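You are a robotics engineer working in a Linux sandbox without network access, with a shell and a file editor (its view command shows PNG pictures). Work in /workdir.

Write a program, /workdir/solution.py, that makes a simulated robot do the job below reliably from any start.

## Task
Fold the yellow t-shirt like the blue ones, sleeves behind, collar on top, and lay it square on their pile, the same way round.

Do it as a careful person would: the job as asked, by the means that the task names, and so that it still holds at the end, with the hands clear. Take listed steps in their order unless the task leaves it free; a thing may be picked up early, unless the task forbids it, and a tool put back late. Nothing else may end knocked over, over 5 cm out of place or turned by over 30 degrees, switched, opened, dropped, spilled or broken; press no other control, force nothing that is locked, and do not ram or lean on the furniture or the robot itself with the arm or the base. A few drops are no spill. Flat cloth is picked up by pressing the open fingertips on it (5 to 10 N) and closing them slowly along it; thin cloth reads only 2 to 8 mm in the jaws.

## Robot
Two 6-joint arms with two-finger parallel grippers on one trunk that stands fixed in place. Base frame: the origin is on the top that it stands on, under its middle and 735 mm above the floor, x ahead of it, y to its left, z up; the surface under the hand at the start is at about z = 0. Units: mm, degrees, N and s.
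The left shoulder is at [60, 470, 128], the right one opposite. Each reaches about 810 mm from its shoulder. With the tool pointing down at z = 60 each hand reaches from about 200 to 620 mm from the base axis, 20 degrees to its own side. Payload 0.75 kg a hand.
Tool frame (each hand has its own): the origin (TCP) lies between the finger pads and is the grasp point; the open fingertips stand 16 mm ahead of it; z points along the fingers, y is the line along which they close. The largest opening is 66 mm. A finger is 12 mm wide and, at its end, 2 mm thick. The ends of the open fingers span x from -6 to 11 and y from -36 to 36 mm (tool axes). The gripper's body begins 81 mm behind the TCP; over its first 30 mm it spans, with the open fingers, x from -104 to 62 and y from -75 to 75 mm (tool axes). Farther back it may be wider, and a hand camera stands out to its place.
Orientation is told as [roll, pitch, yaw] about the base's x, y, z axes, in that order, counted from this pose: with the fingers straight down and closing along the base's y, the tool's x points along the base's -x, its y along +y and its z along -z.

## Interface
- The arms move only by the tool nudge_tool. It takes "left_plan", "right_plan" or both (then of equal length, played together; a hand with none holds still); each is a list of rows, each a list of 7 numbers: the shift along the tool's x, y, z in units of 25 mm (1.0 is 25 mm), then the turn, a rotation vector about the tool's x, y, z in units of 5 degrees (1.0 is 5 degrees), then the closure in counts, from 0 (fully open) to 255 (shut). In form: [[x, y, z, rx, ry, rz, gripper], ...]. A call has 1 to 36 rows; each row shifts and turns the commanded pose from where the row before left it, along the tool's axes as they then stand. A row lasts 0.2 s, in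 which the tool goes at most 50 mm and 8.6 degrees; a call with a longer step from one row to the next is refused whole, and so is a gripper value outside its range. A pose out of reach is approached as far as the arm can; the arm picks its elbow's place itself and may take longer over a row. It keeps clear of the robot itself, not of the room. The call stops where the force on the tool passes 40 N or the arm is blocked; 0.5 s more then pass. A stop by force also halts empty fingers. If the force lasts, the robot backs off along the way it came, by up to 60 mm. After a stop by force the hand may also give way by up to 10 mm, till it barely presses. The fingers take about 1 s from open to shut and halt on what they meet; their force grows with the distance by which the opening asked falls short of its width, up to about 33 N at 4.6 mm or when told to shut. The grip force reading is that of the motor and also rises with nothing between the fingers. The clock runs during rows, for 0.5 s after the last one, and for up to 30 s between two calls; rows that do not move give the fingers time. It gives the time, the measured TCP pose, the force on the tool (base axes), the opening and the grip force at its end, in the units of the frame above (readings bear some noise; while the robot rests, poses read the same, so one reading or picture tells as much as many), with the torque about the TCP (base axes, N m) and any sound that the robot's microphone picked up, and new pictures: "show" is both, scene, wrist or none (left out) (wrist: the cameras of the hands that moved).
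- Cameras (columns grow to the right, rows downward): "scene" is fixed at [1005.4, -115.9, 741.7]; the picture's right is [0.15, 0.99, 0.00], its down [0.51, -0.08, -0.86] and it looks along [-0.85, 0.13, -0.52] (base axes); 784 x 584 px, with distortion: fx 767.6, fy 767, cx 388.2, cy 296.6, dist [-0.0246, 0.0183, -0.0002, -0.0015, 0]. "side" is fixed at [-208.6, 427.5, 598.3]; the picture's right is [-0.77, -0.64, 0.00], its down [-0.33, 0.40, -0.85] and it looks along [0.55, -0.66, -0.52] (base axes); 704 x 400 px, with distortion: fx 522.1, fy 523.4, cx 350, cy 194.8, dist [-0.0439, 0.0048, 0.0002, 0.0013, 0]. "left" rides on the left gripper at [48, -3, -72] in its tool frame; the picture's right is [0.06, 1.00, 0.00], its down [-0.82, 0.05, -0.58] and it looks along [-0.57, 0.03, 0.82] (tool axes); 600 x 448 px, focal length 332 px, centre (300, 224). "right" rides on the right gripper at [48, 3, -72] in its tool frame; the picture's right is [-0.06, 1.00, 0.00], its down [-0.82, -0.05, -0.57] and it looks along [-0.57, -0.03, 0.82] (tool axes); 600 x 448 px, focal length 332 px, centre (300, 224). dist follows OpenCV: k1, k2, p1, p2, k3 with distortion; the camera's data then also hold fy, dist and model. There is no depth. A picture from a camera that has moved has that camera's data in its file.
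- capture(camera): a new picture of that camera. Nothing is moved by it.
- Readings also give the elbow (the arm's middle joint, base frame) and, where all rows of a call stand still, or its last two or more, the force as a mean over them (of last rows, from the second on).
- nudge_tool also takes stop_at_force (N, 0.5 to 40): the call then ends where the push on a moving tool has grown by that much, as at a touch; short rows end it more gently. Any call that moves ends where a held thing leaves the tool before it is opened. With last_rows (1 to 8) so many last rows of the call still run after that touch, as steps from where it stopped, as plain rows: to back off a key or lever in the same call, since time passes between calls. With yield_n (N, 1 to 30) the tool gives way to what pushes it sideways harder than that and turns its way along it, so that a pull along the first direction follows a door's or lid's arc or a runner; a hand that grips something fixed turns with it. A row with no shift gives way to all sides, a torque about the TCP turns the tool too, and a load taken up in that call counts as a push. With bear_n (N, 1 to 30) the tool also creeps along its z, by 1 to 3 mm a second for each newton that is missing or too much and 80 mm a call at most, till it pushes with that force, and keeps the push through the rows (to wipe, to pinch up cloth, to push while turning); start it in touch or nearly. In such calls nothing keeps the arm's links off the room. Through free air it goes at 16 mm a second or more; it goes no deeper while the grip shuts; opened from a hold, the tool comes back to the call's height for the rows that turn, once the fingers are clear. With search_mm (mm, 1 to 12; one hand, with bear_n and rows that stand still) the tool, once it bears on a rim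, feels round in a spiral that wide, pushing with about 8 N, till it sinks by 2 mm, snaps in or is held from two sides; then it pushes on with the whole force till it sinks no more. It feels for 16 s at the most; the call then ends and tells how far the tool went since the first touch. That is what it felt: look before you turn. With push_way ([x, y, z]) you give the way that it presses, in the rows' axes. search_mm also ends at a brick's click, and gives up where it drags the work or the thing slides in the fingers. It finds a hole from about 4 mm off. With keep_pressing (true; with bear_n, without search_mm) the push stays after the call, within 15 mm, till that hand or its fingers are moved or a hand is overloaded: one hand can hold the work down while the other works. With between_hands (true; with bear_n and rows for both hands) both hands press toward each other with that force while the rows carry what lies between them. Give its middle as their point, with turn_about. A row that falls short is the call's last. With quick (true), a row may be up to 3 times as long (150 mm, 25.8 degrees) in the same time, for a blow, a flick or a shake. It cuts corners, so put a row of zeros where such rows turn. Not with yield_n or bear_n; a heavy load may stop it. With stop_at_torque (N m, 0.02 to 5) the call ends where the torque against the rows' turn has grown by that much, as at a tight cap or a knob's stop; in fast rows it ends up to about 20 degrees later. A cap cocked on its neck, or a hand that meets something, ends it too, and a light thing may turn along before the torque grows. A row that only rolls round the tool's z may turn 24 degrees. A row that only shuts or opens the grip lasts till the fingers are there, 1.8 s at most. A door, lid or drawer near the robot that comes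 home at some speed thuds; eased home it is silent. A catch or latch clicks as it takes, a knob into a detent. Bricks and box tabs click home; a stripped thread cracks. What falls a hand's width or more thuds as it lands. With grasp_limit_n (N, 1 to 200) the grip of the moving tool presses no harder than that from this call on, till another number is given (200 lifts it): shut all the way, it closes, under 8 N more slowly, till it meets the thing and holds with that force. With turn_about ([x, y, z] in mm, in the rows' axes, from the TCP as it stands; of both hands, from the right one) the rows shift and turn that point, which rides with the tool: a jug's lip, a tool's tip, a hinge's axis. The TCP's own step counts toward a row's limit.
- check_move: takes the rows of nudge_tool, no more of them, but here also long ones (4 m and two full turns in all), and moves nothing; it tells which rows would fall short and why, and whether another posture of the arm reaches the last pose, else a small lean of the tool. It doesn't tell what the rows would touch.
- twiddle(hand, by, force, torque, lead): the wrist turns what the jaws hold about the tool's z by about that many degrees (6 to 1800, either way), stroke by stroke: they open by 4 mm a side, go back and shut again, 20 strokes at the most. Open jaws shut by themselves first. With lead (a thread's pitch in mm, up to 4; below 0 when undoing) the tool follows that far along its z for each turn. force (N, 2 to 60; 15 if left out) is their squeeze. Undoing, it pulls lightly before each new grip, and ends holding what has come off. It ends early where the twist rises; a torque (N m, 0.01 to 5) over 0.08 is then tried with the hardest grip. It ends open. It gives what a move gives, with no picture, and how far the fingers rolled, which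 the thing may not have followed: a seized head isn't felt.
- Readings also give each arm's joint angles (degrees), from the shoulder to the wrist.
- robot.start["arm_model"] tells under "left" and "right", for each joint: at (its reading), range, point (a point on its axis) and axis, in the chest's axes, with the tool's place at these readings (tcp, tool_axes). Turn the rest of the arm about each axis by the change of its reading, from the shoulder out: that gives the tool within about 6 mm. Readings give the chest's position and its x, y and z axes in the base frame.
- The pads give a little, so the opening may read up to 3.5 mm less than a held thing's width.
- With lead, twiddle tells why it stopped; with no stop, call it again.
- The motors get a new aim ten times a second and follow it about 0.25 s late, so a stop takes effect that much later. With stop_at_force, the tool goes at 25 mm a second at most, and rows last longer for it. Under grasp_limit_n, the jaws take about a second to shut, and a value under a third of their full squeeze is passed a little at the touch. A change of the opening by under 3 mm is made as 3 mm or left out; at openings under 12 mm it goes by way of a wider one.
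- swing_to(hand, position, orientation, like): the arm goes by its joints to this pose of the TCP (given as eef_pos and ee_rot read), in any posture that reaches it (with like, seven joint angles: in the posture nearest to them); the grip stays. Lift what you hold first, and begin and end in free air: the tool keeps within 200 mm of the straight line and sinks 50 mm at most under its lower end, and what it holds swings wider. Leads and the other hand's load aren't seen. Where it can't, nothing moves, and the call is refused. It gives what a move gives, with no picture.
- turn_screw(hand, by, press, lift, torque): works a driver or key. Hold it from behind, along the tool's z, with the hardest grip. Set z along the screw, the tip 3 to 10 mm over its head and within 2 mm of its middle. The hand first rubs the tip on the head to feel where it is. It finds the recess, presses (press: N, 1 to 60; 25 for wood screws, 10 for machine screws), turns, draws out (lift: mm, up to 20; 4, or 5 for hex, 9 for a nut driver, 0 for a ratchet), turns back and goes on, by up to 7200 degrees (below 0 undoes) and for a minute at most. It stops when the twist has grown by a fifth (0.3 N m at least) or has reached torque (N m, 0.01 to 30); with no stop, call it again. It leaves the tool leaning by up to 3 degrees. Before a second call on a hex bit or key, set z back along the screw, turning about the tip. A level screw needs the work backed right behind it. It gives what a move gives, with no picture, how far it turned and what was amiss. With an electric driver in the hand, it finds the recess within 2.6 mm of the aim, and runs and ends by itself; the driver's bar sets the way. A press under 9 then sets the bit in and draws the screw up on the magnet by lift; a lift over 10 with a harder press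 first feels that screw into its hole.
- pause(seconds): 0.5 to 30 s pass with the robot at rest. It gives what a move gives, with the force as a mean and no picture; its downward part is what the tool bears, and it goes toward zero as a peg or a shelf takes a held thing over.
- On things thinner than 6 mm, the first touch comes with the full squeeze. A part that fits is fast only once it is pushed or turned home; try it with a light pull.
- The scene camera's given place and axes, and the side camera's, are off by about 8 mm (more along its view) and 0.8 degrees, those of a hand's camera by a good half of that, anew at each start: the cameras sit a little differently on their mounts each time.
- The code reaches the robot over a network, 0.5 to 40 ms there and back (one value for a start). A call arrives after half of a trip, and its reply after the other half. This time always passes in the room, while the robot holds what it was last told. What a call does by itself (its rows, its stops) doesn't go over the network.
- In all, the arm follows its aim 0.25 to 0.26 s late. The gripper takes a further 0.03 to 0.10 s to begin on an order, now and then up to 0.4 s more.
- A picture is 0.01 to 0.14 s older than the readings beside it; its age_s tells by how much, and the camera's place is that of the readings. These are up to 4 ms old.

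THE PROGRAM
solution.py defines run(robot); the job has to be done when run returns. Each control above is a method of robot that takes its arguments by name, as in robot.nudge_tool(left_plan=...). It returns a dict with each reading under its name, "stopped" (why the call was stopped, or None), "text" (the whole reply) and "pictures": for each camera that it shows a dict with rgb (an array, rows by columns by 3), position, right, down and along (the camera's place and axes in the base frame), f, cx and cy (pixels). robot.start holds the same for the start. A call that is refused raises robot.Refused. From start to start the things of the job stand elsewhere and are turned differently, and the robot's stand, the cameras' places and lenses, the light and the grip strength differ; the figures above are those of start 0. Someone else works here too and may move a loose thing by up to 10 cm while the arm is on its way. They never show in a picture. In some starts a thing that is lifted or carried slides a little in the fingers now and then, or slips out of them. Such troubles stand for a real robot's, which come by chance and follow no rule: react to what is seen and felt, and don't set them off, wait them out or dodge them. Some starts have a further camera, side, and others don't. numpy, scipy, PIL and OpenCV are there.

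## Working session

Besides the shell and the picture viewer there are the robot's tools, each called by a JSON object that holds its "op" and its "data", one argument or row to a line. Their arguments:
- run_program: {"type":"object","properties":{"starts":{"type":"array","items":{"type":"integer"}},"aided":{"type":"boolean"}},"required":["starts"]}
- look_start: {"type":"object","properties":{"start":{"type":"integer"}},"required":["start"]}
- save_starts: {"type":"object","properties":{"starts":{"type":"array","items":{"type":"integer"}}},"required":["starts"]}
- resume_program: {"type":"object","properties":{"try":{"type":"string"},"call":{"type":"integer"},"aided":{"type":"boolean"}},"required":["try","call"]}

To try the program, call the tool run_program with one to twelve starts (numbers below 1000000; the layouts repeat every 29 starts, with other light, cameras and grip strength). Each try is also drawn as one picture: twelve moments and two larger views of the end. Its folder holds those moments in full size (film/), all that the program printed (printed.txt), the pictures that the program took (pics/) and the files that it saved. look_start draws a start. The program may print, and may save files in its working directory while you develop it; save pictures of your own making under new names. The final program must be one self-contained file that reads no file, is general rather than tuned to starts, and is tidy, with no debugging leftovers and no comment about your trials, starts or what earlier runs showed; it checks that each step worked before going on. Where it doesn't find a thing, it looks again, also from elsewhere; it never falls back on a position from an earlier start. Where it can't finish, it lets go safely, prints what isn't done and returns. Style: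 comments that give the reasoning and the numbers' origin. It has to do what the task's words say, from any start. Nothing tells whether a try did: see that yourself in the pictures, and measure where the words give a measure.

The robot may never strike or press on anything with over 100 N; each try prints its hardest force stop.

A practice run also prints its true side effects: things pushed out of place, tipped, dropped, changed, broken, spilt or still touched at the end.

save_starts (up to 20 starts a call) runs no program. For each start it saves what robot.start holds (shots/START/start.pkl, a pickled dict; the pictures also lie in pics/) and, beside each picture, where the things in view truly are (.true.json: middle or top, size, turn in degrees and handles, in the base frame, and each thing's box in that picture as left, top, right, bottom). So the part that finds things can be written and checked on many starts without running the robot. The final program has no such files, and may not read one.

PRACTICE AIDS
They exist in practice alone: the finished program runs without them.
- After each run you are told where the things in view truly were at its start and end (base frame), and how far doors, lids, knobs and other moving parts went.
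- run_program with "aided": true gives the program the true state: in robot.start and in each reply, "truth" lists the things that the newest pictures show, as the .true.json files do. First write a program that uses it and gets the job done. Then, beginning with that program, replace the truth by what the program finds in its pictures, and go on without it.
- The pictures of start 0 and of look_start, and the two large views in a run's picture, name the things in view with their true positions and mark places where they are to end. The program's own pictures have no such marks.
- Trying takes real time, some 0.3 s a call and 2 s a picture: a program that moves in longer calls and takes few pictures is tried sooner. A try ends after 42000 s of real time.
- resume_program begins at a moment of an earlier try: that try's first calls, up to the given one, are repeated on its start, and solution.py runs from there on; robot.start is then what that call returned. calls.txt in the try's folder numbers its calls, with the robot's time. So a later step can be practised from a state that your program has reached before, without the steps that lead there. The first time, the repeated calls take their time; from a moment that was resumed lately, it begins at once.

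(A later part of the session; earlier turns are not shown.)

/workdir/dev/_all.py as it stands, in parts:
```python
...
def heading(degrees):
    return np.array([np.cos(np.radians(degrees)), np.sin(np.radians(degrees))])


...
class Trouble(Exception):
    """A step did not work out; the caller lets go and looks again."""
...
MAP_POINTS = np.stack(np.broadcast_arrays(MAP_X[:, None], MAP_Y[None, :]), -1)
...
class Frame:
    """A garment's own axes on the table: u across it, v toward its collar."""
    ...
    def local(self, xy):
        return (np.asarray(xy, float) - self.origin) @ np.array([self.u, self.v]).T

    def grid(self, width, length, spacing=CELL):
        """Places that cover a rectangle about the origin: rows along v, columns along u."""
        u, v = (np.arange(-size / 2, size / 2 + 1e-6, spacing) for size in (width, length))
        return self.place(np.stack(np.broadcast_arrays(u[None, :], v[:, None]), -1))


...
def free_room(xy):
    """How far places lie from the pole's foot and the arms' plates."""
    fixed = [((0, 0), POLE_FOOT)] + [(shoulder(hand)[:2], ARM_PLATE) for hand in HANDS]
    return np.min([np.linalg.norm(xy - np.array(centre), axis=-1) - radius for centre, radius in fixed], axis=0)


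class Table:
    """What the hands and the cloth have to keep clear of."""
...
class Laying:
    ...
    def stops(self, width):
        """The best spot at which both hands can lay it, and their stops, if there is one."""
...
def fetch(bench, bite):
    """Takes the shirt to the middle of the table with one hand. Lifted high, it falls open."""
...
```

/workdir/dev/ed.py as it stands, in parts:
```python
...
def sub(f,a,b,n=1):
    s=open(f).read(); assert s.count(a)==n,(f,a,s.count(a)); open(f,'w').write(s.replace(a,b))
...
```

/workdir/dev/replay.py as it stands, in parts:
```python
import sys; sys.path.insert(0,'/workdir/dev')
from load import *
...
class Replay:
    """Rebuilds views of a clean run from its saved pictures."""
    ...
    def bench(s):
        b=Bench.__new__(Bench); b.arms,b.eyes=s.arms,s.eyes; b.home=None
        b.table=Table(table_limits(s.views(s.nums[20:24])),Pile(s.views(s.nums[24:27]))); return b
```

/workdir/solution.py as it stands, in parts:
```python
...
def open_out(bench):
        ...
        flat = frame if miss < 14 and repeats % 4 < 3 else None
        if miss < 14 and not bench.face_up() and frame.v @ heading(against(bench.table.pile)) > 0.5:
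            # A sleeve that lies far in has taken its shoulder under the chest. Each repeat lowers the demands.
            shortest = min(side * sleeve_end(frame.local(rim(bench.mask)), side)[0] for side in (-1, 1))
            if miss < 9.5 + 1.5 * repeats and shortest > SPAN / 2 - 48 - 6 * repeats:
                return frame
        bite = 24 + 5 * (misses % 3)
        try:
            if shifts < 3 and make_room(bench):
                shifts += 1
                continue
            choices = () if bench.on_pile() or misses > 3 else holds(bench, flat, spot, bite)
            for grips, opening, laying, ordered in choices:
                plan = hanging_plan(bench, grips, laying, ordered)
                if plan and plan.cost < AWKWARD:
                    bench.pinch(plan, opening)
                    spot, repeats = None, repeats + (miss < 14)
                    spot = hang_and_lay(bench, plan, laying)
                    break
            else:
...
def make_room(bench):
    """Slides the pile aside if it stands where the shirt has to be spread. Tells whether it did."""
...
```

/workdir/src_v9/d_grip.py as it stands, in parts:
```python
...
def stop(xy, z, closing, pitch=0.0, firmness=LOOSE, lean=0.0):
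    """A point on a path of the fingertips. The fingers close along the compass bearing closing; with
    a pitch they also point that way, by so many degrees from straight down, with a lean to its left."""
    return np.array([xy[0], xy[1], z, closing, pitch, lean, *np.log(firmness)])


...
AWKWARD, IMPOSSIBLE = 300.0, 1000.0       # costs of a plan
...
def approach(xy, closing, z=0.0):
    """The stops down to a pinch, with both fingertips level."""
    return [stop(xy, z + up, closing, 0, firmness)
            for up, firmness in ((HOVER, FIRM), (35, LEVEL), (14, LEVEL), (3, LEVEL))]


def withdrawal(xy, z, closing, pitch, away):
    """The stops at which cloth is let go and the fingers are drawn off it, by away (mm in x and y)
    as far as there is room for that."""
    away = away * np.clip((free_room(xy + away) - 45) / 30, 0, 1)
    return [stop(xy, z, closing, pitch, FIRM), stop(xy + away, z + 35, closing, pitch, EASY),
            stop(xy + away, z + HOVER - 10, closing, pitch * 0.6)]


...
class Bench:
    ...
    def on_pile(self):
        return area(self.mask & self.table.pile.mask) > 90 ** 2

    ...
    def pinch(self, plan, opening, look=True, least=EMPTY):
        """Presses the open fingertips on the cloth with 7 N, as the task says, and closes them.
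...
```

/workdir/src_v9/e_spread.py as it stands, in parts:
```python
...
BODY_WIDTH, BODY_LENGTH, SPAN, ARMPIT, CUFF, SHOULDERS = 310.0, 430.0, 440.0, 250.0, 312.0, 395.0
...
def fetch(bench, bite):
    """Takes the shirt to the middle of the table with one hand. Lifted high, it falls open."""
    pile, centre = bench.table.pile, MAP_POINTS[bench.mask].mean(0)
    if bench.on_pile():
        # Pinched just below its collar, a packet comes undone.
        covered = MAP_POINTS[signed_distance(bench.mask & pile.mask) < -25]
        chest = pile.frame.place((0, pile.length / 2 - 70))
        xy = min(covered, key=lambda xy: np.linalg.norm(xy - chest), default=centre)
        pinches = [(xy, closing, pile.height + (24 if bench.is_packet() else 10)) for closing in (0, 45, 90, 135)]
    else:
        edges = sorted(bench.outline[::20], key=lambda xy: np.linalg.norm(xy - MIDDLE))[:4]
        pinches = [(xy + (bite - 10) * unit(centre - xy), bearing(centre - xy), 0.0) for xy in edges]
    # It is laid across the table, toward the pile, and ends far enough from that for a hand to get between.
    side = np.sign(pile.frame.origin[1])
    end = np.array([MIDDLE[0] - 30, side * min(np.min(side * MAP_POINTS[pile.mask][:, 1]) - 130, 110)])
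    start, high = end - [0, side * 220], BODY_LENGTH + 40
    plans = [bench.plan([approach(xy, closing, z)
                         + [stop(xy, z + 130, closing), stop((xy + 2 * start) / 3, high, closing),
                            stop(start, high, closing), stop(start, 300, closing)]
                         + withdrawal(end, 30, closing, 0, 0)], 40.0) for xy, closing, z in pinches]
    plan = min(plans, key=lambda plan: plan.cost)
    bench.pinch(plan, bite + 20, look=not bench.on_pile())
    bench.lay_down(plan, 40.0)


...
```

```bash
cd /workdir; cat dev/t299.py; cat src/h_run.py
```

```text
from replay import *
r=Replay('/workdir/runs/033_start299'); b=r.bench(); p=b.table.pile
print(p.frame.origin,bearing(p.frame.v),p.width,p.length,p.height,b.table.limits)
b.home=p.frame
b.find_pile(r.views([652,654,656]),p.frame.v,'cloth'); print(p.frame.origin,bearing(p.frame.v))
b.look(views=r.views([658,659,661,662])); print(b.on_pile(),b.is_packet(),np.abs(MAP_POINTS[p.mask][:,1]).min())
def gs(plan):
    print('go_to_start',plan.cost,list(plan.paths),[np.round(w[:,:4]) for w in plan.stops.values()]); raise Trouble('x')
b.go_to_start=gs
for f in (lambda:make_room(b),lambda:fetch(b,24)):
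    try: print(f())
    except Trouble as e: print('T',e)


# -------------------------------------------------------------- inspection

COLLAR_SEAM, COLLAR_EDGE = 56.0, 42.0       # radii of the two half circles that border the collar's rib


def seams_and_creases(views, frame, height):
    """A top view of the packet, 1 mm a cell, in which seams and creases are dark lines, and which of its
    cells show plain cloth. It is made of the red light alone, in which the print looks like the cloth."""
    points = frame.grid(280, 300, 1.0)
    laid, quality = zip(*(project(v, np.dstack([v.colour[..., :2], v.shirt]), height, points) for v in views))
    best = np.argmax([np.mean(seen[40:-40, 40:-40] > 0) + 0.02 * seen.mean() for seen in quality])
    red, green, shirt = np.moveaxis(laid[best], -1, 0)
    plain = cv2.erode(np.uint8((shirt > 0.5) & (quality[best] > 0) & (red > green)), disc(2)) > 0
    around = cv2.GaussianBlur(red * plain, (0, 0), 7.0) / (cv2.GaussianBlur(np.float32(plain), (0, 0), 7.0) + 1e-3)
    return np.where(plain, red / (around + 0.02) - 1, 0).clip(-0.25, 0.25), plain, frame.local(points)


def find_collar(lines, uv):
    """The middle of the collar's half circles."""
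    du, dv = np.meshgrid(np.arange(-70, 71.0), np.arange(-70, 71.0))
    radius, lower = np.hypot(du, dv), dv < -15

    def ring(r):
        weights = np.exp(-((radius - r) / 2.5) ** 2) * lower
        return weights / weights.sum()

    pattern = ring((COLLAR_SEAM + COLLAR_EDGE) / 2) - (ring(COLLAR_SEAM) + ring(COLLAR_EDGE)) / 2
    match = cv2.filter2D(lines, -1, pattern, borderType=cv2.BORDER_CONSTANT)
    return uv[np.unravel_index(match.argmax(), match.shape)]


def deepest_crease(lines, where):
    """How dark the darkest straight line of 40 mm is."""
    du, dv = np.meshgrid(np.arange(-20, 21.0), np.arange(-20, 21.0))
    darkest = 0.0
    for c, s in heading(np.arange(0, 180, 15)).T:
        stroke = np.exp(-((du * s - dv * c) / 2.0) ** 2) * (np.hypot(du, dv) <= 20)
        darkest = max(darkest, -cv2.filter2D(lines * where, -1, stroke / stroke.sum()).min())
    return darkest


def silhouette(views):
    """The packet as seen from above. Taken just over the table, it includes what hangs down beside the pile."""
    return footprint(views, "shirt", 12.0, "shirt")


def faults(pile, views):
    """Measures the packet on the pile. Returns each fault as a share of what is allowed: 25 mm for
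    the size and the edges and 15 mm for what sticks out are the task's figures."""
    mask, top = silhouette(views), pile.height + 34
    if area(mask & pile.mask) < 0.5 * pile.area or area(footprint(views, "printed", top)) < 35 ** 2:
        raise Trouble("the shirt does not lie face up on the pile")
    packet = Block(mask, pile.frame.v)
    core, size = np.array([packet.width, packet.length]), np.array([pile.width, pile.length + 5])
    outline = pile.frame.local(rim(mask))
    beyond = np.array([outline.max(0), -outline.min(0)]) - size / 2
    lines, plain, uv = seams_and_creases(views, packet.frame, top)
    collar = find_collar(lines, uv)
    chest = (cv2.erode(np.uint8(plain), disc(10)) > 0) & (np.linalg.norm(uv - collar, axis=2) > COLLAR_SEAM + 10)
    blue = pile.frame.local(MAP_POINTS[footprint(views, "blue", pile.height) & (signed_distance(pile.mask) < 45)])
    return {"the collar is not in the middle": max(abs(collar[0]) / 22, abs(collar[1] - packet.reach[3]) / 35),
            "the pile has moved under the shirt": np.max(np.abs(blue) - size / 2, initial=0) / 20,
            "the shirt is not of the pile's size": np.abs([core[0] - size[0], *beyond.sum(0)]).max() / 25,
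            "the shirt's edges are off the pile's": np.abs(beyond).max() / 25,
            "something sticks out": max((packet.reach[:3] - core[[0, 1, 0]] / 2).max(), beyond.max() - 3) / 15,
            # The blue shirts, with their sloping shoulders, fill 0.9 of their rectangle.
            "the shirt is not square": max((0.9 - packet.fill) / 0.08, abs(pile.frame.u @ packet.frame.v) / 0.15),
            # The weave alone gives 0.05, a pleat 0.15 and more.
            "the shirt is not smooth": deepest_crease(lines, chest & (np.abs(uv) < core / 2 - 12).all(2)) / 0.15}


def worst_bulge(pile, mask, tucked):
    """Where the packet's sides bulge most, apart from the places (side, v) that are tucked in already:
    by how much, the side, where along it, and how far out its edge ought to be."""
    points, bulges = pile.frame.local(MAP_POINTS[mask]), []
    along = np.arange(15 - pile.length / 2, pile.length / 2 - 20, 4.0)
    for side in (-1, 1):
        out = np.array([np.max(side * points[np.abs(points[:, 1] - v) < 3, 0], initial=0) for v in along])
        edge = np.clip(np.percentile(out, 35), pile.width / 2 - 10, pile.width / 2)
        for done, v in tucked:
            out[(done == side) & (np.abs(along - v) < 38)] = 0
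        bulges.append((out.max() - edge, side, np.average(along, weights=np.exp((out - out.max()) / 3)), edge))
    return max(bulges)


def tuck_in(bench, bulge, side, v, edge):
    """Lifts what hangs over the pile's side and pushes it in under the chest, just over the pile's top.
    The fingers go 14 mm too far, since the cloth springs back."""
    pile, arms = bench.table.pile, bench.arms
    out, beside = max(edge + bulge, pile.width / 2) + 16, pile.width / 2 + 8
    plan = bench.plan([[poke(pile.frame.place((side * u, v)), pile.top + z, bearing(-side * pile.frame.u)) for u, z in (
        (out + 10, 90), (out, 15), (out, -8), (beside, 4), (beside, 10), (edge - 14, 10), (out, 14), (out + 10, 90))]],
        25.0, Table(bench.table.limits, pile, pushing=True))
    bench.go_to_start(plan)
    plan.follow(arms, 1, closure={hand: closure_for(40) for hand in plan.paths})
    plan.follow(arms, 4, step=10.0)
    plan.settle(arms)
    plan.follow(arms, 5, step=10.0)
    plan.settle(arms)
    plan.follow(arms)


def examine(bench, allowed, tucks=0):
    """Makes sure that the shirt lies neatly on the pile, and first tucks in its sides so many times at most."""
    pile = bench.table.pile
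    views = bench.eyes.inspect(pile.frame)
    shares, tucked = faults(pile, views), []
    while len(tucked) < tucks:
        mask = silhouette(views)
        bulge, side, v, edge = worst_bulge(pile, mask, tucked)
        # A tuck narrows the packet by some 5 mm, so a narrow one that passes is left alone.
        wide = Block(mask, pile.frame.v).width > pile.width - 12
        if not (8 if max(shares.values()) > allowed else 11 if wide else np.inf) < bulge < 35:
            break
        tucked.append((side, v))
        try:
            tuck_in(bench, bulge, side, v, edge)
        except Trouble:
            bench.let_go()
        views = bench.eyes.inspect(pile.frame)
        shares = faults(pile, views)
    if max(shares.values()) > allowed:
        raise Trouble(max(shares, key=shares.get))


# ----------------------------------------------------------------- the job

# The share of each limit that the attempts may use up. The first ones leave room for the
# cameras' error of some 4 mm; later, a result at the limit is better than yet another folding.
ALLOWANCES = (0.85, 0.85, 0.9, 0.95, 1.0, 1.0)
TIME_GIVEN = 42000.0       # s of real time


def fold_and_stack(bench, allowed):
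    if not bench.table:
        bench.get_ready()
    frame = open_out(bench)
    for side in (-1, 1):
        frame = fold_side(bench, frame, side)
    fold_in_half(bench, frame.v)
    stack(bench, frame.v)
    pat_down(bench)
    examine(bench, allowed, 4)
    if not pile_is_home(bench):
        bring_back(bench)
        examine(bench, allowed + 0.2, 2)       # a tuck may have come out; two measurings differ by up to 0.2


def run(robot):
    bench, began, undone = Bench(robot), time.monotonic(), []

    def succeeds(step, *arguments):
        """Runs a step. After a trouble, notes what is not done and lets go. A ValueError
        comes from an outline so odd that it lacks the part to be measured."""
        try:
            step(*arguments)
            return True
        except (Trouble, ValueError, robot.Refused) as trouble:
            undone.append(str(trouble))
            with contextlib.suppress(robot.Refused):
                bench.let_go()
            return False

    for count, allowed in enumerate(ALLOWANCES, 1):
        undone.clear()
        # A further attempt is begun only if it may take twice as long as the others did on average.
        if succeeds(fold_and_stack, bench, allowed) or (time.monotonic() - began) * (1 + 2 / count) > TIME_GIVEN:
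            break
    if undone and not pile_is_home(bench):
        succeeds(bring_back, bench)
    if not pile_is_home(bench, 45):
        undone.append("the pile is not back in its place")
    succeeds(travel, bench.arms, {hand: REST_POSE for hand in HANDS})
    print("Not done: " + "; ".join(undone) if undone else "The shirt is folded and lies on the pile.")
```

```bash
cd /workdir; cat dev/ed.py | head -40; cat > /tmp/fix.py <<'EOF'
import sys
sys.path.insert(0,'/workdir/dev')
p='/workdir/src/e_spread.py'
s=open(p).read()
old=s[s.index("    start, high = end - [0, side * 220], BODY_LENGTH + 40\n"):s.index("    bench.pinch(plan, bite + 20, look=not bench.on_pile())")]
new='''    high = BODY_LENGTH + 40
    # The way is half the shirt's length, or as much of that as the hand that takes the shirt can reach.
    for drag in (220, 170, 120, 60):
        start = end - [0, side * drag]
        plans = [bench.plan([approach(xy, closing, z)
                             + [stop(xy, z + 130, closing), stop((xy + 2 * start) / 3, high, closing),
                                stop(start, high, closing), stop(start, 300, closing)]
                             + withdrawal(end, 30, closing, 0, 0)], 40.0) for xy, closing, z in pinches]
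        plan = min(plans, key=lambda plan: plan.cost)
        if plan.cost < IMPOSSIBLE:
            break
'''
s=s.replace(old,new)
open(p,'w').write(s)
EOF
python3 /tmp/fix.py; grep -n "AWKWARD\|IMPOSSIBLE" src/*.py; sed -n '/^def make_room/,/^def /p' src/g_pile.py; sed -n '/^class Bench/,$p' src/d_grip.py
```

```text
A,B,C,D,E,F,G,H=('/workdir/src/'+n+'.py' for n in('a_arm','b_see','c_move','d_grip','e_spread','f_fold','g_pile','h_run'))
def sub(f,a,b,n=1):
    s=open(f).read(); assert s.count(a)==n,(f,a,s.count(a)); open(f,'w').write(s.replace(a,b))
def between(f,a,b,new):
    s=open(f).read(); i=s.index(a); j=s.index(b,i) if b else len(s); open(f,'w').write(s[:i]+new+s[j:])
src/d_grip.py:26:AWKWARD, IMPOSSIBLE = 300.0, 1000.0       # costs of a plan
src/d_grip.py:42:        cost += IMPOSSIBLE * (np.abs(DEPARTURES[:, 1]) > 7) * (point[6] > np.log(LEVEL[0] / 2))
src/d_grip.py:44:        cost += (short_of(q[:, 2], 55) / 12) ** 2 + (short_of(slack(q), 12) / 6) ** 2 + IMPOSSIBLE * (slack(q) < 3)
src/d_grip.py:55:    return q, cost + IMPOSSIBLE * ((room < 5) | (over_table < 8))
src/d_grip.py:67:        ways = total[:, None] + change / 20 ** 2 + IMPOSSIBLE * (change > 75 ** 2)
src/d_grip.py:105:                if not again or IMPOSSIBLE <= costs[order[1]] and costs[order[0]] < IMPOSSIBLE:
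src/d_grip.py:232:        if plan.cost >= IMPOSSIBLE:
src/e_spread.py:151:            if Plan(ways, self.table).cost < IMPOSSIBLE:
src/e_spread.py:223:        if plan.cost < IMPOSSIBLE:
src/e_spread.py:320:                if plan and plan.cost < AWKWARD:
src/f_fold.py:58:        if plan.cost > AWKWARD and len(ways) > 1:
src/f_fold.py:108:            if plan.cost < IMPOSSIBLE:
src/g_pile.py:39:    cost = 1 + (length / 300 + (turned / 40) ** 2 + IMPOSSIBLE * (np.abs(lever - aside) > 10))[:, 0]
src/g_pile.py:83:        if plan.cost < AWKWARD:
src/g_pile.py:186:                and turning_plan(bench, forward, 32).cost < AWKWARD:
def make_room(bench):
    """Slides the pile aside if it stands where the shirt has to be spread. Tells whether it did."""
    pile = bench.table.pile

    def in_the_way(centres, directions):
        covered = placed(centres, directions, SQUARE * [pile.width, pile.length])
        return short_of(np.abs(covered[..., 1]).min(-1), 190) / 6

    if bench.on_pile():
        # Taken off the pile, a packet falls any way, and to sort it out the hands need 110 mm on that side.
        crowded = bench.is_packet() and np.abs(MAP_POINTS[pile.mask][:, 1]).min() < 110
    else:
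        # Beyond this cost, a hand misses a sleeve or a corner of the hem.
        crowded = lay_spots(bench.table, BODY_WIDTH - 10, BODY_LENGTH - 15, SLANTS + against(pile), True)[0][0] > 30
    if crowded:
        push(bench, in_the_way)
    return crowded


def feel_top(bench):
class Bench:
    """The robot at its table, with what it saw there last."""

    def __init__(self, robot):
        self.arms = Arms(robot)
        self.eyes = Eyes(self.arms)
        self.table = self.mask = self.outline = self.printed = self.height = None
        self.home = None        # where the pile stood before it was first pushed

    def get_ready(self):
        views = self.eyes.calibrate() + self.eyes.survey()
        close = self.eyes.inspect(Pile(views).frame)
        self.table = Table(table_limits(views[-4:]), Pile(close))

    def look(self, height=4.0, views=None):
        """Finds the shirt, whose outline lies at this height, and the pile, which may have been moved."""
        views = views or self.eyes.survey()
        if area(footprint(views, "shirt", height)) < 90 ** 2:
            views = views + self.eyes.tour_round()
        self.mask, self.height = footprint(views, "shirt", height), height
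        if area(self.mask) < 90 ** 2:
            raise Trouble("the yellow shirt is not in view")
        pile = self.table.pile
        if area(footprint(views, "blue", pile.height)) > 0.9 * pile.area:
            self.find_pile(views, pile.frame.v)
        # Pinches are chosen on this outline; a fingertip comes down 10 mm outside it and needs the bare table.
        free = self.mask & (self.table.room > 18) & (self.table.inside(MAP_POINTS) > 12)
        self.outline = rim(free if area(free) > 60 ** 2 else self.mask)
        self.printed = footprint(views, "printed", height)

    def find_pile(self, views, forward, kind="blue"):
        self.table.pile.find(views, forward, kind)
        self.table = Table(self.table.limits, self.table.pile)

    def face_up(self):
        return area(self.printed) > 35 ** 2

    def on_pile(self):
        return area(self.mask & self.table.pile.mask) > 90 ** 2

    def is_packet(self):
        return area(self.mask) < 1.8 * self.table.pile.area

    def plan(self, ways, spacing=25.0, table=None):
        """The cheapest way to share one or two lists of stops between the hands."""
        return min((Plan(dict(zip(hands, ways)), table or self.table, spacing=spacing)
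                    for hands in itertools.permutations(HANDS, len(ways))), key=lambda plan: plan.cost)

    def unlike(self, hand, xy):
        """The share of the surroundings of a place that this hand's camera sees otherwise than at
        the last look. Near the outline the cloth's thickness misleads, so that is left out."""
        view, = self.eyes.mark([self.arms.shoot(hand)])
        seen, quality = project(view, view.shirt, self.height)
        near = np.linalg.norm(MAP_POINTS - xy, axis=2) < 70
        judged = (quality > 0) & near & (np.abs(signed_distance(self.mask)) > 12)
        return ((seen > 0.5) != self.mask)[judged].sum() / max(judged.sum(), 500)

    def go_to_start(self, plan):
        if plan.cost >= IMPOSSIBLE:
            raise Trouble("the shirt is out of reach")
        goals = {hand: plan.paths[hand][0] if hand in plan.paths else REST_POSE for hand in HANDS}
        travel(self.arms, goals, HOVER - 10)

    def pinch(self, plan, opening, look=True, least=EMPTY):
        """Presses the open fingertips on the cloth with 7 N, as the task says, and closes them.
        look: first makes sure that the shirt still lies as it did at the last look.
        least: the thickness of cloth that each hand has to hold."""
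        arms = self.arms
        self.go_to_start(plan)
        if look and max(self.unlike(hand, way[0, :2]) for hand, way in plan.stops.items()) > 0.3:
            raise Trouble("the shirt has been moved")
        ajar = {hand: closure_for(opening) for hand in plan.paths}
        plan.follow(arms, 1, closure=ajar)
        plan.follow(arms, 2)
        plan.settle(arms)
        plan.follow(arms, PINCHED)
        arms.still(ajar, 2, bear_n=7.0)
        arms.still({hand: SHUT for hand in ajar}, bear_n=7.0)
        if min(arms.width(hand) for hand in ajar) < least:
            plan.retreat(arms, PINCHED - 1)       # on the table, the fingers would jam as they open
            arms.still({hand: closure_for(25) for hand in ajar})
            plan.retreat(arms, 0)
            raise Trouble("a pinch came up empty")

    def lay_down(self, plan, opening=22.0):
        """Goes on to the plan's end. The fingers open only a little, so that they do not sweep the cloth."""
        plan.follow(self.arms, LET_GO)
        plan.settle(self.arms, 4.0)
        self.arms.still({hand: closure_for(opening) for hand in plan.paths})
        plan.follow(self.arms)

    def let_go(self):
        """After a trouble: lowers what the hands still hold, opens them and lifts them clear."""
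        arms = self.arms

        def level(hands, z):
            goals = {}
            for hand in hands:
                p, axes = arms.pose(hand)
                goal = at(p, z + (self.table.pile.height if self.table and sample(self.table.room, p[:2]) < 30 else 0))
                if slack(inverse(hand, goal, axes)) > -10:
                    goals[hand] = goal, axes
            return goals and arms.line(goals)

        shut = [hand for hand in HANDS if arms.closure[hand] == SHUT]
        level([hand for hand in shut if arms.pose(hand)[0][2] > 120 and arms.width(hand) >= EMPTY], 80.0)
        if shut:
            arms.still({hand: closure_for(25) for hand in shut})
        level([hand for hand in HANDS if arms.pose(hand)[0][2] < HOVER], HOVER + TIP)


def pull_taut(arms, widest, force=5.0):
    """Draws the hands apart, in turn, until the cloth between them pulls back. Returns their distance."""
    for hand in itertools.islice(itertools.cycle(HANDS), 8):
        before = tips(arms)
        outward = unit(at(before[hand] - before[OTHER[hand]]))
        way = [float(v) for v in outward @ arms.pose(hand)[1]]
        arms.still({hand: SHUT}, 12, bear_n=force, push_way=way)
        after = tips(arms)
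        apart = np.linalg.norm(after["left"] - after["right"])
        if (after[hand] - before[hand]) @ outward < 8 or apart > widest or min(map(arms.width, HANDS)) < EMPTY / 2:
            break
    return apart
```

```bash
cd /workdir; cat src/g_pile.py; cat src/f_fold.py
```

```text
# --------------------------------------------------------- sliding the pile
# A packet keeps its shape only while both hands hold it, and the pile may stand beyond one
# hand's reach. Then the pile is slid to where both reach it, and back again with the shirt on it.

# Pushes: the side that leads (degrees from the collar), the way's length, and how far the pile turns on it.
PUSHES = np.array(list(itertools.product(
    (0, 90, 180, 270), (15, 25, 35, 50, 65, 80, 100, 125, 150, 175, 200, 230, 260),
    (-40, -32, -25, -19, -14, -10, -6, -3, 0, 3, 6, 10, 14, 19, 25, 32, 40))), float)
SQUARE = np.array(list(itertools.product(np.linspace(-0.5, 0.5, 5), repeat=2)))


def placed(centres, directions, points):
    """Where points (u, v) lie on the table for many frames at once."""
    v = np.moveaxis(heading(directions), 0, -1)[..., None, :]
    points = np.asarray(points, float)
    return centres[..., None, :] + points[:, :1] * v[..., ::-1] * [1, -1] + points[:, 1:] * v


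def pushes(table, centre, direction, room):
    """All pushes from this place of the pile: their costs, the ways of the fingertips and their bearings,
    and the pile's middles and bearings at the end. room: the top view of the distance to obstacles."""
    pile = table.pile
    side, length, turned = PUSHES.T[..., None]
    directions = direction + turned * np.linspace(0, 1, 7)
    steps = np.moveaxis(heading((directions[:, 1:] + directions[:, :-1]) / 2 + side) * length / 6, 0, -1)
    centres = centre + np.cumsum(np.pad(steps, ((0, 0), (1, 0), (0, 0))), axis=1)
    # The pile goes square to the pushed face, and turns the faster the farther from its middle it is pushed.
    depth = np.where(side % 180, pile.width, pile.length) / 2
    breadth = (pile.width + pile.length) / 2 - depth
    # Its friction acts as if at a radius of 135 mm, or 173 lengthwise. The open fingertips span 33 mm to each side.
    lever = np.where(side % 180, 135, 173) ** 2 * np.radians(turned) / length
    aside = np.clip(lever, 48 - breadth, breadth - 48)
    ahead = np.moveaxis(heading(directions + side), 0, -1)
    fingers = centres - depth[..., None] * ahead + aside[..., None] * ahead[..., ::-1] * [1, -1]
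    edges = placed(centres, directions, SQUARE * [pile.width, pile.length])
    clear = np.minimum(sample(room, edges), table.inside(edges) + 10).min(2)
    cost = 1 + (length / 300 + (turned / 40) ** 2 + IMPOSSIBLE * (np.abs(lever - aside) > 10))[:, 0]
    cost += (short_of(clear.min(1), min(15, clear[0, 0])) / 3) ** 2 + (short_of(clear[:, -1], 15) / 8) ** 2
    # The hand comes down 30 mm behind the pile, and its wrist leans farther back.
    behind = fingers - 30 * ahead
    cost += (short_of(sample(room, behind[:, 0]), 45) / 6) ** 2 + (short_of(free_room(behind).min(1), 65) / 6) ** 2
    cost += np.min([reach_cost(hand, fingers - 60 * ahead).max(1) for hand in HANDS], axis=0) / 3
    return cost, fingers, directions + side, centres[:, -1], directions[:, -1]


def poke(xy, z, way):
    """A stop at which the open fingers, side by side, touch a place from behind. They lean so that only
    their tips touch. A fingertip's side lies 7 mm from its middle."""
    return stop(xy - 7 * heading(way), z, way - 90, 0, EXACT, 25)


def pushing_stops(fingers, ways):
    """At 14 mm up the fingers push the lowest shirt, and the others ride on it."""
    def behind(i, back, z):
        return poke(fingers[i] - back * heading(ways[i]), z, ways[i])

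    return [behind(0, 28, HOVER + 20), behind(0, 24, 30), behind(0, 22, 14)] + \
        [behind(i, 0, 14) for i in range(len(fingers))] + [behind(-1, 25, 18), behind(-1, 35, HOVER + 20)]


def pushing_plan(bench, room, judge):
    """The first of up to three pushes that bring the pile to the best place (a beam search), and
    the frame that it should end in. judge: the cost of the pile's middles and bearings."""
    table = Table(bench.table.limits, bench.table.pile, pushing=True)
    cost, fingers, ways, centres, directions = pushes(table, table.pile.frame.origin, bearing(table.pile.frame.v), room)
    total = cost + judge(centres, directions)
    # A row for each place reached: the number of the first push, the cost so far, x, y and the bearing.
    reached, promise = np.c_[np.arange(len(cost)), cost, centres, directions], total.copy()
    for _ in range(2):
        # Of places that lie close together only the best goes on, so that detours are tried too.
        reached = reached[np.argsort(promise + 5 * reached[:, 1])]
        kept, onward = np.sort(np.unique(np.rint(reached[:, 2:] / [45, 45, 14]), axis=0, return_index=True)[1])[:70], []
        for first, spent, x, y, direction in reached[kept]:
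            cost, _, _, *ends = pushes(table, np.array([x, y]), direction, room)
            onward.append(np.c_[np.full(len(cost), first), spent + cost, ends[0], ends[1]])
        reached = np.vstack(onward)
        promise = reached[:, 1] + judge(reached[:, 2:4], reached[:, 4])
        np.minimum.at(total, reached[:, 0].astype(int), promise)
    for i in np.argsort(total)[:10]:
        plan = bench.plan([pushing_stops(fingers[i], ways[i])], 25.0, table)
        if plan.cost < AWKWARD:
            return plan, Frame(centres[i], heading(directions[i]))
    raise Trouble("no hand can get behind the pile")


def push(bench, judge):
    """Pushes the pile once, with the shirt if that lies on it, and finds it again."""
    pile, loaded = bench.table.pile, bench.on_pile()
    bench.home = bench.home or pile.frame
    # Where the pile stood at first there is room for it, however close that is to an arm's plate.
    stood = (np.abs(bench.home.local(MAP_POINTS)) < [pile.width / 2 + 8, pile.length / 2 + 8]).all(2)
    room = np.maximum(free_room(MAP_POINTS), np.where(stood, 15, -np.inf))
    plan, end = pushing_plan(bench, room if loaded else np.minimum(room, signed_distance(bench.mask)), judge)
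    arms = bench.arms
    bench.go_to_start(plan)
    try:
        plan.follow(arms, 2)
        plan.settle(arms)
        plan.follow(arms, -3, step=15.0)
        plan.follow(arms)
    except Trouble:
        bench.let_go()
    bench.find_pile(bench.eyes.inspect(end), end.v + pile.frame.v, "cloth" if loaded else "blue")
    if loaded:
        bench.mask = pile.mask


def laying_cost(centres, directions):
    """How awkward it is for the two hands to lay the packet on a pile in these frames."""
    cost = (near_bearing(directions, 0, 180) / 22) ** 4
    # Beside the shoulders a hand needs room to tuck them in.
    cost = cost + (short_of(free_room(placed(centres, directions, [(-140, 80), (140, 80)])).min(-1), 65) / 4) ** 2
    for hand in HANDS:
        held = np.where((np.cos(np.radians(directions)) * SIDE[hand] > 0)[..., None, None],
                        *(placed(centres, directions, [(u, -105), (u, 125)]) for u in (-70, 70)))
        cost = cost + (reach_cost(hand, held) + (short_of(free_room(held), 70) / 8) ** 2
                       + (short_of(held[..., 0], 60) / 10) ** 2).sum(-1)
    return 2 * np.sqrt(cost)


def distance_from(home, centres, directions):
    """How far a pile in these frames is from its place, in mm; a degree counts as 2.5 mm."""
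    return np.hypot(np.linalg.norm(centres - home.origin, axis=-1), 2.5 * near_bearing(directions - bearing(home.v), 0))


def pile_is_home(bench, near=20.0):
    frame = bench.home and bench.table.pile.frame
    return not frame or distance_from(bench.home, frame.origin, bearing(frame.v)) < near


def bring_back(bench):
    """Slides the pile back to within 20 mm of where it stood. After a few pushes, more of the 50 mm
    that the task allows will do."""
    def judge(centres, directions):       # the last 15 mm are not worth another push
        return np.hypot(distance_from(bench.home, centres, directions), 20) / 3

    bench.look(bench.table.pile.height)
    for near in (20, 20, 24, 28, 32, 34, 36, 36):
        try:
            push(bench, judge)
        except Trouble:
            bench.let_go()
        if pile_is_home(bench, near):
            return


def make_room(bench):
    """Slides the pile aside if it stands where the shirt has to be spread. Tells whether it did."""
    pile = bench.table.pile

    def in_the_way(centres, directions):
        covered = placed(centres, directions, SQUARE * [pile.width, pile.length])
        return short_of(np.abs(covered[..., 1]).min(-1), 190) / 6

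    if bench.on_pile():
        # Taken off the pile, a packet falls any way, and to sort it out the hands need 110 mm on that side.
        crowded = bench.is_packet() and np.abs(MAP_POINTS[pile.mask][:, 1]).min() < 110
    else:
        # Beyond this cost, a hand misses a sleeve or a corner of the hem.
        crowded = lay_spots(bench.table, BODY_WIDTH - 10, BODY_LENGTH - 15, SLANTS + against(pile), True)[0][0] > 30
    if crowded:
        push(bench, in_the_way)
    return crowded


def feel_top(bench):
    """Touches the pile to learn its height better than the pictures tell it."""
    pile, arms = bench.table.pile, bench.arms
    plan = bench.plan([approach(pile.frame.origin, bearing(pile.frame.v), pile.top + 8)])
    bench.go_to_start(plan)
    plan.follow(arms, 2)
    plan.follow(arms)
    hand, = plan.paths
    arms.still({hand: 0}, 12, bear_n=4.0)
    pile.top = np.clip(tips(arms)[hand][2], pile.height, pile.height + 20)
    plan.retreat(arms, 0)


def stack(bench, forward):
    """Turns the packet over onto the pile, which is first brought within easy reach."""
    pile = bench.table.pile
    for attempt in range(6):
        if laying_cost(pile.frame.origin, bearing(pile.frame.v)) < 16 + 4 * attempt \
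                and turning_plan(bench, forward, 32).cost < AWKWARD:
            break
        push(bench, laying_cost)
    feel_top(bench)

    def act(bite):
        bench.find_pile(bench.eyes.inspect(pile.frame), pile.frame.v)
        plan = turning_plan(bench, forward, bite + 8)
        # With under 5 mm in the fingers a side flap is not held and falls open; that is worth a second try.
        bench.pinch(plan, bite + 24, least=5.0 if bite == BITES[0] else EMPTY)
        plan.follow(bench.arms, PINCHED + 3)
        plan.settle(bench.arms)       # meanwhile it stops swinging
        bench.lay_down(plan, 28.0)       # the thick fold swells as it is let go

    until_done(bench, act, bench.on_pile, "the packet could not be picked up", 12.0)


def pat_down(bench):
    """Presses the laid fold flat with both hands, which takes out the dents of the pinches. They go
    straight down, since a stroke would drag the top layer aside. The eight layers take up some 12 mm."""
    pile, arms = bench.table.pile, bench.arms
    presses = [(45, HOVER), (45, 55), (45, 11), (45, 65), (65, 60), (65, 11), (65, 55), (65, HOVER)]
    plan = bench.plan([[stop(pile.frame.place((side * u, 44 - pile.length / 2)), pile.top + z, bearing(pile.frame.v),
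                             0, LEVEL if z < HOVER else FIRM) for u, z in presses] for side in (-1, 1)])
    try:
        bench.go_to_start(plan)
        for low in (2, 5):
            plan.follow(arms, low - 1, closure={hand: closure_for(44) for hand in HANDS}, step=25.0)
            plan.follow(arms, low, step=12.0)
        plan.follow(arms)
    except Trouble:
        bench.let_go()


# ------------------------------------------------------------------ folding

def arch(start, end, closing, z_end):
    """Stops that turn pinched cloth over from start to end, along a low arch that keeps it just
    slack. Toward the end the fingers point back at the fold, so that the flap lies flat."""
    way, reach = unit(end - start), np.linalg.norm(end - start) / 2
    back = -35 * heading(closing) @ way
    stops = [stop(start + way * reach * along, z_end + 0.8 * reach * up, closing, back * share, EASY)
             for along, up, share in ((0.45, 0.65, 0), (1.0, 1.0, 0.2), (1.55, 0.65, 0.8))]
    return stops + withdrawal(end, z_end, closing, back, 12 * way)


def crease(pile, v):
    """How far from the middle a side is folded. The packet widens by some 20 mm when it is turned over, and by
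    more if the collar lies toward the pole, where one side is folded with a single hand. The flap is widest
    at the hem, where a narrow one would spring open."""
    return pile.width / 2 - np.interp(v, [0, SHOULDERS], [15, 7]) - 4 * (against(pile) == 180)


def loose_ends(bench, frame, side, bite):
    """Where to pinch the sleeve and the hem's corner of one side, as far as they lie beyond the
    crease, and where each of these points would lie if the shirt were quite flat."""
    outline, inward = frame.local(bench.outline), np.array([side * (bite - 10) / 2, 0])
    beyond = side * outline[:, 0] - crease(bench.table.pile, outline[:, 1])
    upper, lower, ends = outline[:, 1] > ARMPIT - 40, outline[:, 1] < 90, []
    if beyond[upper].max() > 22:
        # While the shirt hangs by its hem, a shoulder may roll under. Flat, it reaches as far out as the body;
        # the sleeve is drawn in by about 0.4 of what it lacks.
        whole = frame.local(rim(bench.mask))
        end, seen = sleeve_end(outline, side), sleeve_end(whole, side)
        shoulder_out = np.max(side * whole[whole[:, 1] > SHOULDERS - 17, 0], initial=100)
        rolled_under = 0.4 * short_of(shoulder_out, BODY_WIDTH / 2) * (side * seen[0] > BODY_WIDTH / 2 - 10)
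        ends.append((end, end + [side * rolled_under, (CUFF - seen[1]) / 2]))
    if beyond[lower].max() > 22:
        v = outline[np.argmax(outline @ [side, -1.2]), 1] + 18
        ends.append([(side * np.max(side * outline[np.abs(outline[:, 1] - v) < 6, 0]), v)] * 2)
    return [np.array(pair) - inward for pair in ends]


def fold_side(bench, frame, side):
    """Folds one side with its sleeve onto the back: with both hands at once where they
    reach, else the sleeve first. Returns the shirt's frame after that."""
    pile, misses = bench.table.pile, 0
    unmoved = np.array([point for point in frame.local(rim(bench.mask, 12.0)) if side * point[0] < 40])
    for _ in range(5):
        bite = 24 + 5 * misses
        ends = loose_ends(bench, frame, side, bite)
        if not ends:
            break
        ways, closing = [], bearing(frame.u)
        for end, (u, v) in ends:
            # What is rolled under is first drawn out, or it would stay as a pleat on the chest.
            start, out, goal = frame.place([end, (u, v), (2 * side * crease(pile, v) - u, v)])
            ways.append(approach(start, closing) + [stop(out, 16, closing, 0, FIRM)] + arch(out, goal, closing, 14))
        plan = bench.plan(ways)
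        if plan.cost > AWKWARD and len(ways) > 1:
            plan = bench.plan(ways[:1])
        try:
            bench.pinch(plan, bite + 10)
            bench.lay_down(plan)
        except Trouble:
            bench.let_go()
            misses += 1
        bench.look()
        starts = [[*frame.place((u, BODY_LENGTH / 2 + v)), bearing(frame.v)]
                  for u, v in ((0, 0), (60, 0), (-60, 0), (0, 60), (0, -60))]
        frame, miss = fit_flat(bench.mask, starts, unmoved)
        if miss > 20:
            raise Trouble("the shirt got rumpled while a side was folded")
    return frame


BITES = (24, 30, 36)       # mm of cloth that a pinch takes in


def until_done(bench, act, done, failure, height):
    """Acts and looks until the step is seen to be done. After a trouble the next pinch takes more cloth."""
    for bite in BITES:
        try:
            act(bite)
        except Trouble:
            bench.let_go()
        bench.look(height)
        if done():
            return
    raise Trouble(failure)


def fold_in_half(bench, forward):
    """Carries the hem up to the collar. The front of the chest stays on the table and so stays smooth."""
    pile = bench.table.pile

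    def act(bite):
        strip = Block(bench.mask, forward)
        frame, closing = strip.frame, bearing(strip.frame.v)
        grips, opening = edge_grips(strip.lower_corners(), frame.origin, bite)
        # The fold comes midway between the hem's two places, and that is to be a pile's length from the top.
        end = min(2 * (strip.reach[3] - pile.length - 3) + strip.reach[1], strip.reach[3] - 22)
        # A corner that its side fold has dragged inward is drawn out again, by 20 mm at most.
        out = np.abs(frame.local([xy for xy, _ in grips])[:, 0])
        goals = np.clip(crease(pile, 0) - 20, out + 2, out + 20) * [-1, 1]
        for inset in (0, 20, 40):       # close to the pole, the hands reach only some way in from the hem
            plan = bench.plan([approach(xy + inset * frame.v, closing)
                               + arch(xy + inset * frame.v, frame.place((u, end - inset)), closing, 22)
                               for u, (xy, _) in zip(goals, grips)], 35.0)
            if plan.cost < IMPOSSIBLE:
                break
        bench.pinch(plan, opening)
        bench.lay_down(plan)

    def folded():
        return Block(bench.mask, forward).length < BODY_LENGTH - 60

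    check_size(bench, forward, BODY_LENGTH - 10, "the sides are not folded straight")
    until_done(bench, act, folded, "the hem could not be picked up", 12.0)
    check_size(bench, forward, pile.length, "the shirt did not fold in half")


def check_size(bench, forward, length, failure):
    """Gives up on a fold that later steps cannot make neat any more."""
    block, pile = Block(bench.mask, forward), bench.table.pile
    if not (-70 < block.width - pile.width < 15 and -45 < block.length - length < 32
            and block.reach[[0, 2]].sum() < pile.width + 50):
        raise Trouble(failure)


def turning_plan(bench, forward, bite):
    """A plan that lifts the packet by its fold and lays it face up on the pile."""
    pile, packet = bench.table.pile, Block(bench.mask, forward)
    frame, depth = packet.frame, packet.reach[[1, 3]].sum()
    # Each side flap is some 70 mm wide. Held near its middle, it stays shut while the packet hangs.
    grips, _ = edge_grips(packet.lower_corners(), frame.origin, bite, 32.0)
    # The hands part by 10 mm, since a slack fold sags and draws its corners in.
    half, closing = np.linalg.norm(grips[0][0] - grips[1][0]) / 2 + 5, bearing(frame.v)
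    # The fold comes to lie 23 mm beyond the fingertips.
    spot = Frame(pile.frame.place((0, 23 - (pile.length + depth) / 4)), pile.frame.v)
    # The sleeves may slip out below. If they brushed the pile on the way, the two halves would splay.
    high, ways = pile.top + depth + 35, []
    for side, (xy, _) in zip((-1, 1), grips):
        ways.append(approach(xy, closing, 2) + [stop(xy + 45 * frame.v, 100, closing, 0, EASY),
                                                stop(xy + 0.7 * depth * frame.v, high, closing)]
                    + laying_stops(spot, -side * half, depth, 25, closing, pile.top, 22))
    return bench.plan(ways, 30.0)
```

```bash
cd /workdir; cat > /tmp/fix2.py <<'EOF'
import sys
sys.path.insert(0,'/workdir/dev')
from ed import *
sub(E,"""            if shifts < 3 and make_room(bench):
                shifts += 1
                continue
""","""            if shifts + misses < 3 and make_room(bench):       # a push that fails counts too
                shifts += 1
                continue
""")
EOF
python3 /tmp/fix2.py; cat src/[a-y]_*.py > solution.py; head -20 dev/replay.py; cd dev; time python3 t299.py
```

```text
import sys; sys.path.insert(0,'/workdir/dev')
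from load import *
import types,_all
class Replay:
    """Rebuilds views of a clean run from its saved pictures."""
    def __init__(s,d):
        s.d=d; st=pickle.load(open(f"/workdir/shots/{int(d.split('start')[1])%29}/start.pkl",'rb'))
        s.arms=Arms(types.SimpleNamespace(start=st)); s.mounts={h:View(s.arms,h,st['pictures'][h]).mount for h in HANDS}
        s.files={int(os.path.basename(f).split('_')[0]):f for f in glob.glob(d+'/pics/*.png') if '/000_' not in f}
        s.nums=sorted(s.files); s.eyes=Eyes(s.arms)
        vs=s.views(s.nums[:20]); cf=f'/workdir/cache_{os.path.basename(d)}.pkl'.replace('/workdir/','/tmp/')
        if os.path.exists(cf): s.arms.__dict__.update(pickle.load(open(cf,'rb')))
        else:
            calibrate(s.arms,vs); pickle.dump({k:v for k,v in s.arms.__dict__.items() if k not in('robot','state')},open(cf,'wb'))
        s.cal=vs
    def hand(s,n): return s.files[n].split('_')[-1][:-4]
    def views(s,ns):
        out=[]
        for n in ns:
            state={}
[ 157.7 -184.9] -21.36925459855532 187.55737313306196 221.9249132286198 34.0 [[ -54. -642.]
 [ 656.  746.]]
[ 298.  -263.6] -5.839626620838032
True True 168.0
False
go_to_start 40.63416804316949 ['right'] [array([[ 338., -268.,  168.,   90.],
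       [ 338., -268.,   93.,   90.],
       [ 338., -268.,   72.,   90.],
       [ 338., -268.,   61.,   90.],
       [ 338., -268.,  188.,   90.],
       [ 313.,   -1.,  470.,   90.],
       [ 300.,  132.,  470.,   90.],
       [ 300.,  132.,  300.,   90.],
       [ 300.,  -38.,   30.,   90.],
       [ 300.,  -38.,   65.,   90.],
       [ 300.,  -38.,  130.,   90.]])]
T x
real	0m8.194s
user	0m10.140s
sys	0m0.370s
```

```bash
cd /workdir; sed -n '/^class Pile/,/^class Table/p' src/b_see.py; sed -n '/^class Table/,$p' src/b_see.py | head -60; cat dev/tclean.py; nproc
```

```text
class Pile:
    """The blue pile's top: its frame, width, length and height."""

    def __init__(self, views):
        self.height = 30.0
        top = self.find(views)
        self.height = surface_height(views, top.frame.grid(top.width - 45, top.length - 45), np.arange(22.0, 100, 3))
        top = self.find(views)
        # The collar's rib and seams are the only lines on the top, so they tell its end.
        brightness = top_view(views, self.height)[0].sum(2)
        lines = fine_detail(sample(brightness, top.frame.grid(0.55 * top.width, top.length - 36))) ** 2
        third = len(lines) // 3
        self.frame = Frame(top.frame.origin, top.frame.v * np.sign(lines[-third:].mean() - lines[:third].mean()))
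        # Below the top, the rounded edges bulge some 5 mm farther out.
        self.width, self.length = top.reach[:2] + top.reach[2:] + 10
        self.area = area(self.mask)
        self.top = self.height + 10       # where it bears a load, which is up to 10 mm higher than it looks

    def find(self, views, forward=None, kind="blue"):
        """Finds where it stands now, with its collar about toward forward."""
        mask = footprint(views, kind, self.height)
        if area(mask) < 100 ** 2:
            raise Trouble("the blue pile is not in view")
        top = Block(mask, forward)
        self.mask, self.frame = mask, top.frame
        return top

    def balls(self):
        tops = self.frame.grid(self.width - 50, self.length - 60, spacing=(self.width - 50) / 4).reshape(-1, 2)
        return np.c_[tops, np.full(len(tops), self.height - 22), np.full(len(tops), 28)]


def table_limits(views):
    """The table's least and greatest x and y: where its pale top falls off along a whole line."""
    colour, seen = top_view(views, 0.0)
    cloth = (colour.max(2) > 0.4) & ((colour[..., 2] > 1.2 * colour[..., 0]) | (colour[..., 0] > 1.5 * colour[..., 2]))
    pale = np.where(cv2.dilate(np.uint8(cloth), disc(4)), np.nan, colour.min(2) * seen)
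    limits = np.zeros((2, 2))
    # The robot stands on the table, so the edges lie beyond the pole's foot and the arms' plates.
    for axis, (strip, along, inner) in enumerate([(pale[:, np.abs(MAP_Y) < 300], MAP_X, (-40, 300)),
                                                  (pale[MAP_X > 200].T, MAP_Y, (-550, 550))]):
        for end, outward in enumerate((-1, 1)):
            drop = np.nansum(np.clip(outward * (strip[:-4] - strip[4:]), 0, 0.25), axis=1)
            limits[end, axis] = along[2 + np.argmax(drop * (outward * (along[2:-2] - inner[end]) > 0))]
    return limits


def free_room(xy):
    """How far places lie from the pole's foot and the arms' plates."""
    fixed = [((0, 0), POLE_FOOT)] + [(shoulder(hand)[:2], ARM_PLATE) for hand in HANDS]
    return np.min([np.linalg.norm(xy - np.array(centre), axis=-1) - radius for centre, radius in fixed], axis=0)


class Table:
class Table:
    """What the hands and the cloth have to keep clear of."""

    def __init__(self, limits, pile, pushing=False):
        self.limits, self.pile = limits, pile
        self.balls = FIXED_BALLS if pushing else np.vstack([FIXED_BALLS, pile.balls()])
        self.room = np.minimum(free_room(MAP_POINTS), signed_distance(pile.mask) - 6)

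    def inside(self, xy):
        """How far places lie inside the table's edges."""
        return np.minimum(xy - self.limits[0], self.limits[1] - xy).min(-1)
import sys; sys.path.insert(0,'/workdir/dev')
from fake import *
import types,glob
from load import vload
R,S=sys.argv[1].split('/'); S=int(S)
M=types.ModuleType('M'); exec(open('/workdir/solution.py').read(),M.__dict__)
r=f'/workdir/runs/{R}_start{S}/'; seq=sorted(glob.glob(r+'v_[0-9]*.pkl')); laid=glob.glob(r+'v_laid*.pkl')[0]
it=iter(seq[:1]+seq+[laid]*999); state=[r+'v_pile.pkl']
def survey(s):
    f=next(it); state[0]=laid if f==laid else state[0]; return vload(f)
M.Eyes.survey=survey; M.Eyes.calibrate=lambda s:[]; M.Eyes.inspect=lambda s,xy:vload(state[0]); M.Bench.unlike=lambda *a:0; M.ALLOWANCES=(float(sys.argv[2]),)
M.run(Fake(S))
2
```

```bash
cd /workdir/dev; cat > tgrid.py <<'EOF'
from replay import *
r=Replay('/workdir/runs/033_start299'); b=r.bench(); p=b.table.pile
res=[]
def gs(plan):
    res.append((plan.cost,list(plan.paths)[0],np.round(list(plan.stops.values())[0][6:9,1]))); raise Trouble('x')
b.go_to_start=gs
for x in (150,250,350,450,520):
  for y in (-330,-264,-200,-120,0,120,200,264,330):
    f=Frame((x,y),heading(0 if (x+y)%20 else 180))
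    if free_room(f.grid(p.width,p.length)).min()<0: continue
    p.frame=f; p.mask=(np.abs(f.local(MAP_POINTS))<[p.width/2,p.length/2]).all(2)
    b.table=Table(b.table.limits,p); b.mask=p.mask
    try: fetch(b,24)
    except Trouble: pass
    print(x,y,res[-1],flush=True)
EOF
time python3 tgrid.py; cd ..; time python3 dev/tclean.py 022/26 .85
```

```text
150 -264 (np.float64(65.42314154818088), 'left', array([178., 178., -42.]))
150 -200 (np.float64(37.135306293428144), 'left', array([242., 242.,  22.]))
150 -120 (np.float64(18.716451284243718), 'left', array([322., 322., 102.]))
150 120 (np.float64(18.716451284243817), 'right', array([-322., -322., -102.]))
150 200 (np.float64(37.135306293428336), 'right', array([-242., -242.,  -22.]))
150 264 (np.float64(65.42314154818106), 'right', array([-178., -178.,   42.]))
250 -264 (np.float64(115.79569333384234), 'left', array([178., 178., -42.]))
250 -200 (np.float64(48.742755425112406), 'left', array([242., 242.,  22.]))
250 -120 (np.float64(24.26323298214009), 'left', array([322., 322., 102.]))
250 0 (np.float64(20.50509175396832), 'left', array([-0., -0., -0.]))
250 120 (np.float64(24.263232982140053), 'right', array([-322., -322., -102.]))
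250 200 (np.float64(48.74275542511254), 'right', array([-242., -242.,  -22.]))
250 264 (np.float64(115.7956933338424), 'right', array([-178., -178.,   42.]))
350 -330 (np.float64(36.72060422090005), 'right', array([ 112.,  112., -108.]))
350 -264 (np.float64(40.052018543601974), 'right', array([128., 128., -42.]))
350 -200 (np.float64(77.56902087067563), 'left', array([242., 242.,  22.]))
350 -120 (np.float64(34.65324457441247), 'left', array([322., 322., 102.]))
350 0 (np.float64(26.03834712214402), 'right', array([-0., -0., -0.]))
350 120 (np.float64(34.653244574412405), 'right', array([-322., -322., -102.]))
350 200 (np.float64(77.56902087067584), 'right', array([-242., -242.,  -22.]))
350 264 (np.float64(40.05201854360207), 'left', array([-128., -128.,   42.]))
350 330 (np.float64(36.72060422090025), 'left', array([-112., -112.,  108.]))
450 -330 (np.float64(36.89501899331354), 'right', array([ 112.,  112., -108.]))
450 -264 (np.float64(43.3062738985692), 'right', array([128., 128., -42.]))
450 -200 (np.float64(52.35858101020879), 'right', array([142., 142.,  22.]))
450 -120 (np.float64(61.43827079192452), 'left', array([322., 322., 102.]))
450 0 (np.float64(41.12381850481378), 'left', array([-0., -0., -0.]))
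450 120 (np.float64(61.43827079192452), 'right', array([-322., -322., -102.]))
450 200 (np.float64(52.35858101020879), 'left', array([-142., -142.,  -22.]))
450 264 (np.float64(43.30627389856919), 'left', array([-128., -128.,   42.]))
450 330 (np.float64(36.8950189933137), 'left', array([-112., -112.,  108.]))
520 -330 (np.float64(43.89643260957537), 'right', array([ 112.,  112., -108.]))
520 -264 (np.float64(47.74111674225581), 'right', array([128., 128., -42.]))
520 -200 (np.float64(52.08999947112434), 'right', array([142., 142.,  22.]))
520 -120 (np.float64(53.7360452714181), 'left', array([322., 322., 102.]))
520 0 (np.float64(38.69426644441406), 'left', array([-0., -0., -0.]))
520 120 (np.float64(53.73604527141806), 'right', array([-322., -322., -102.]))
520 200 (np.float64(52.089999471124344), 'left', array([-142., -142.,  -22.]))
520 264 (np.float64(47.74111674225607), 'left', array([-128., -128.,   42.]))
520 330 (np.float64(43.89643260957537), 'left', array([-112., -112.,  108.]))
Not done: something sticks out
real	1m39.300s
user	2m32.526s
sys	0m0.356s

real	0m57.860s
user	1m15.415s
sys	0m1.445s
```

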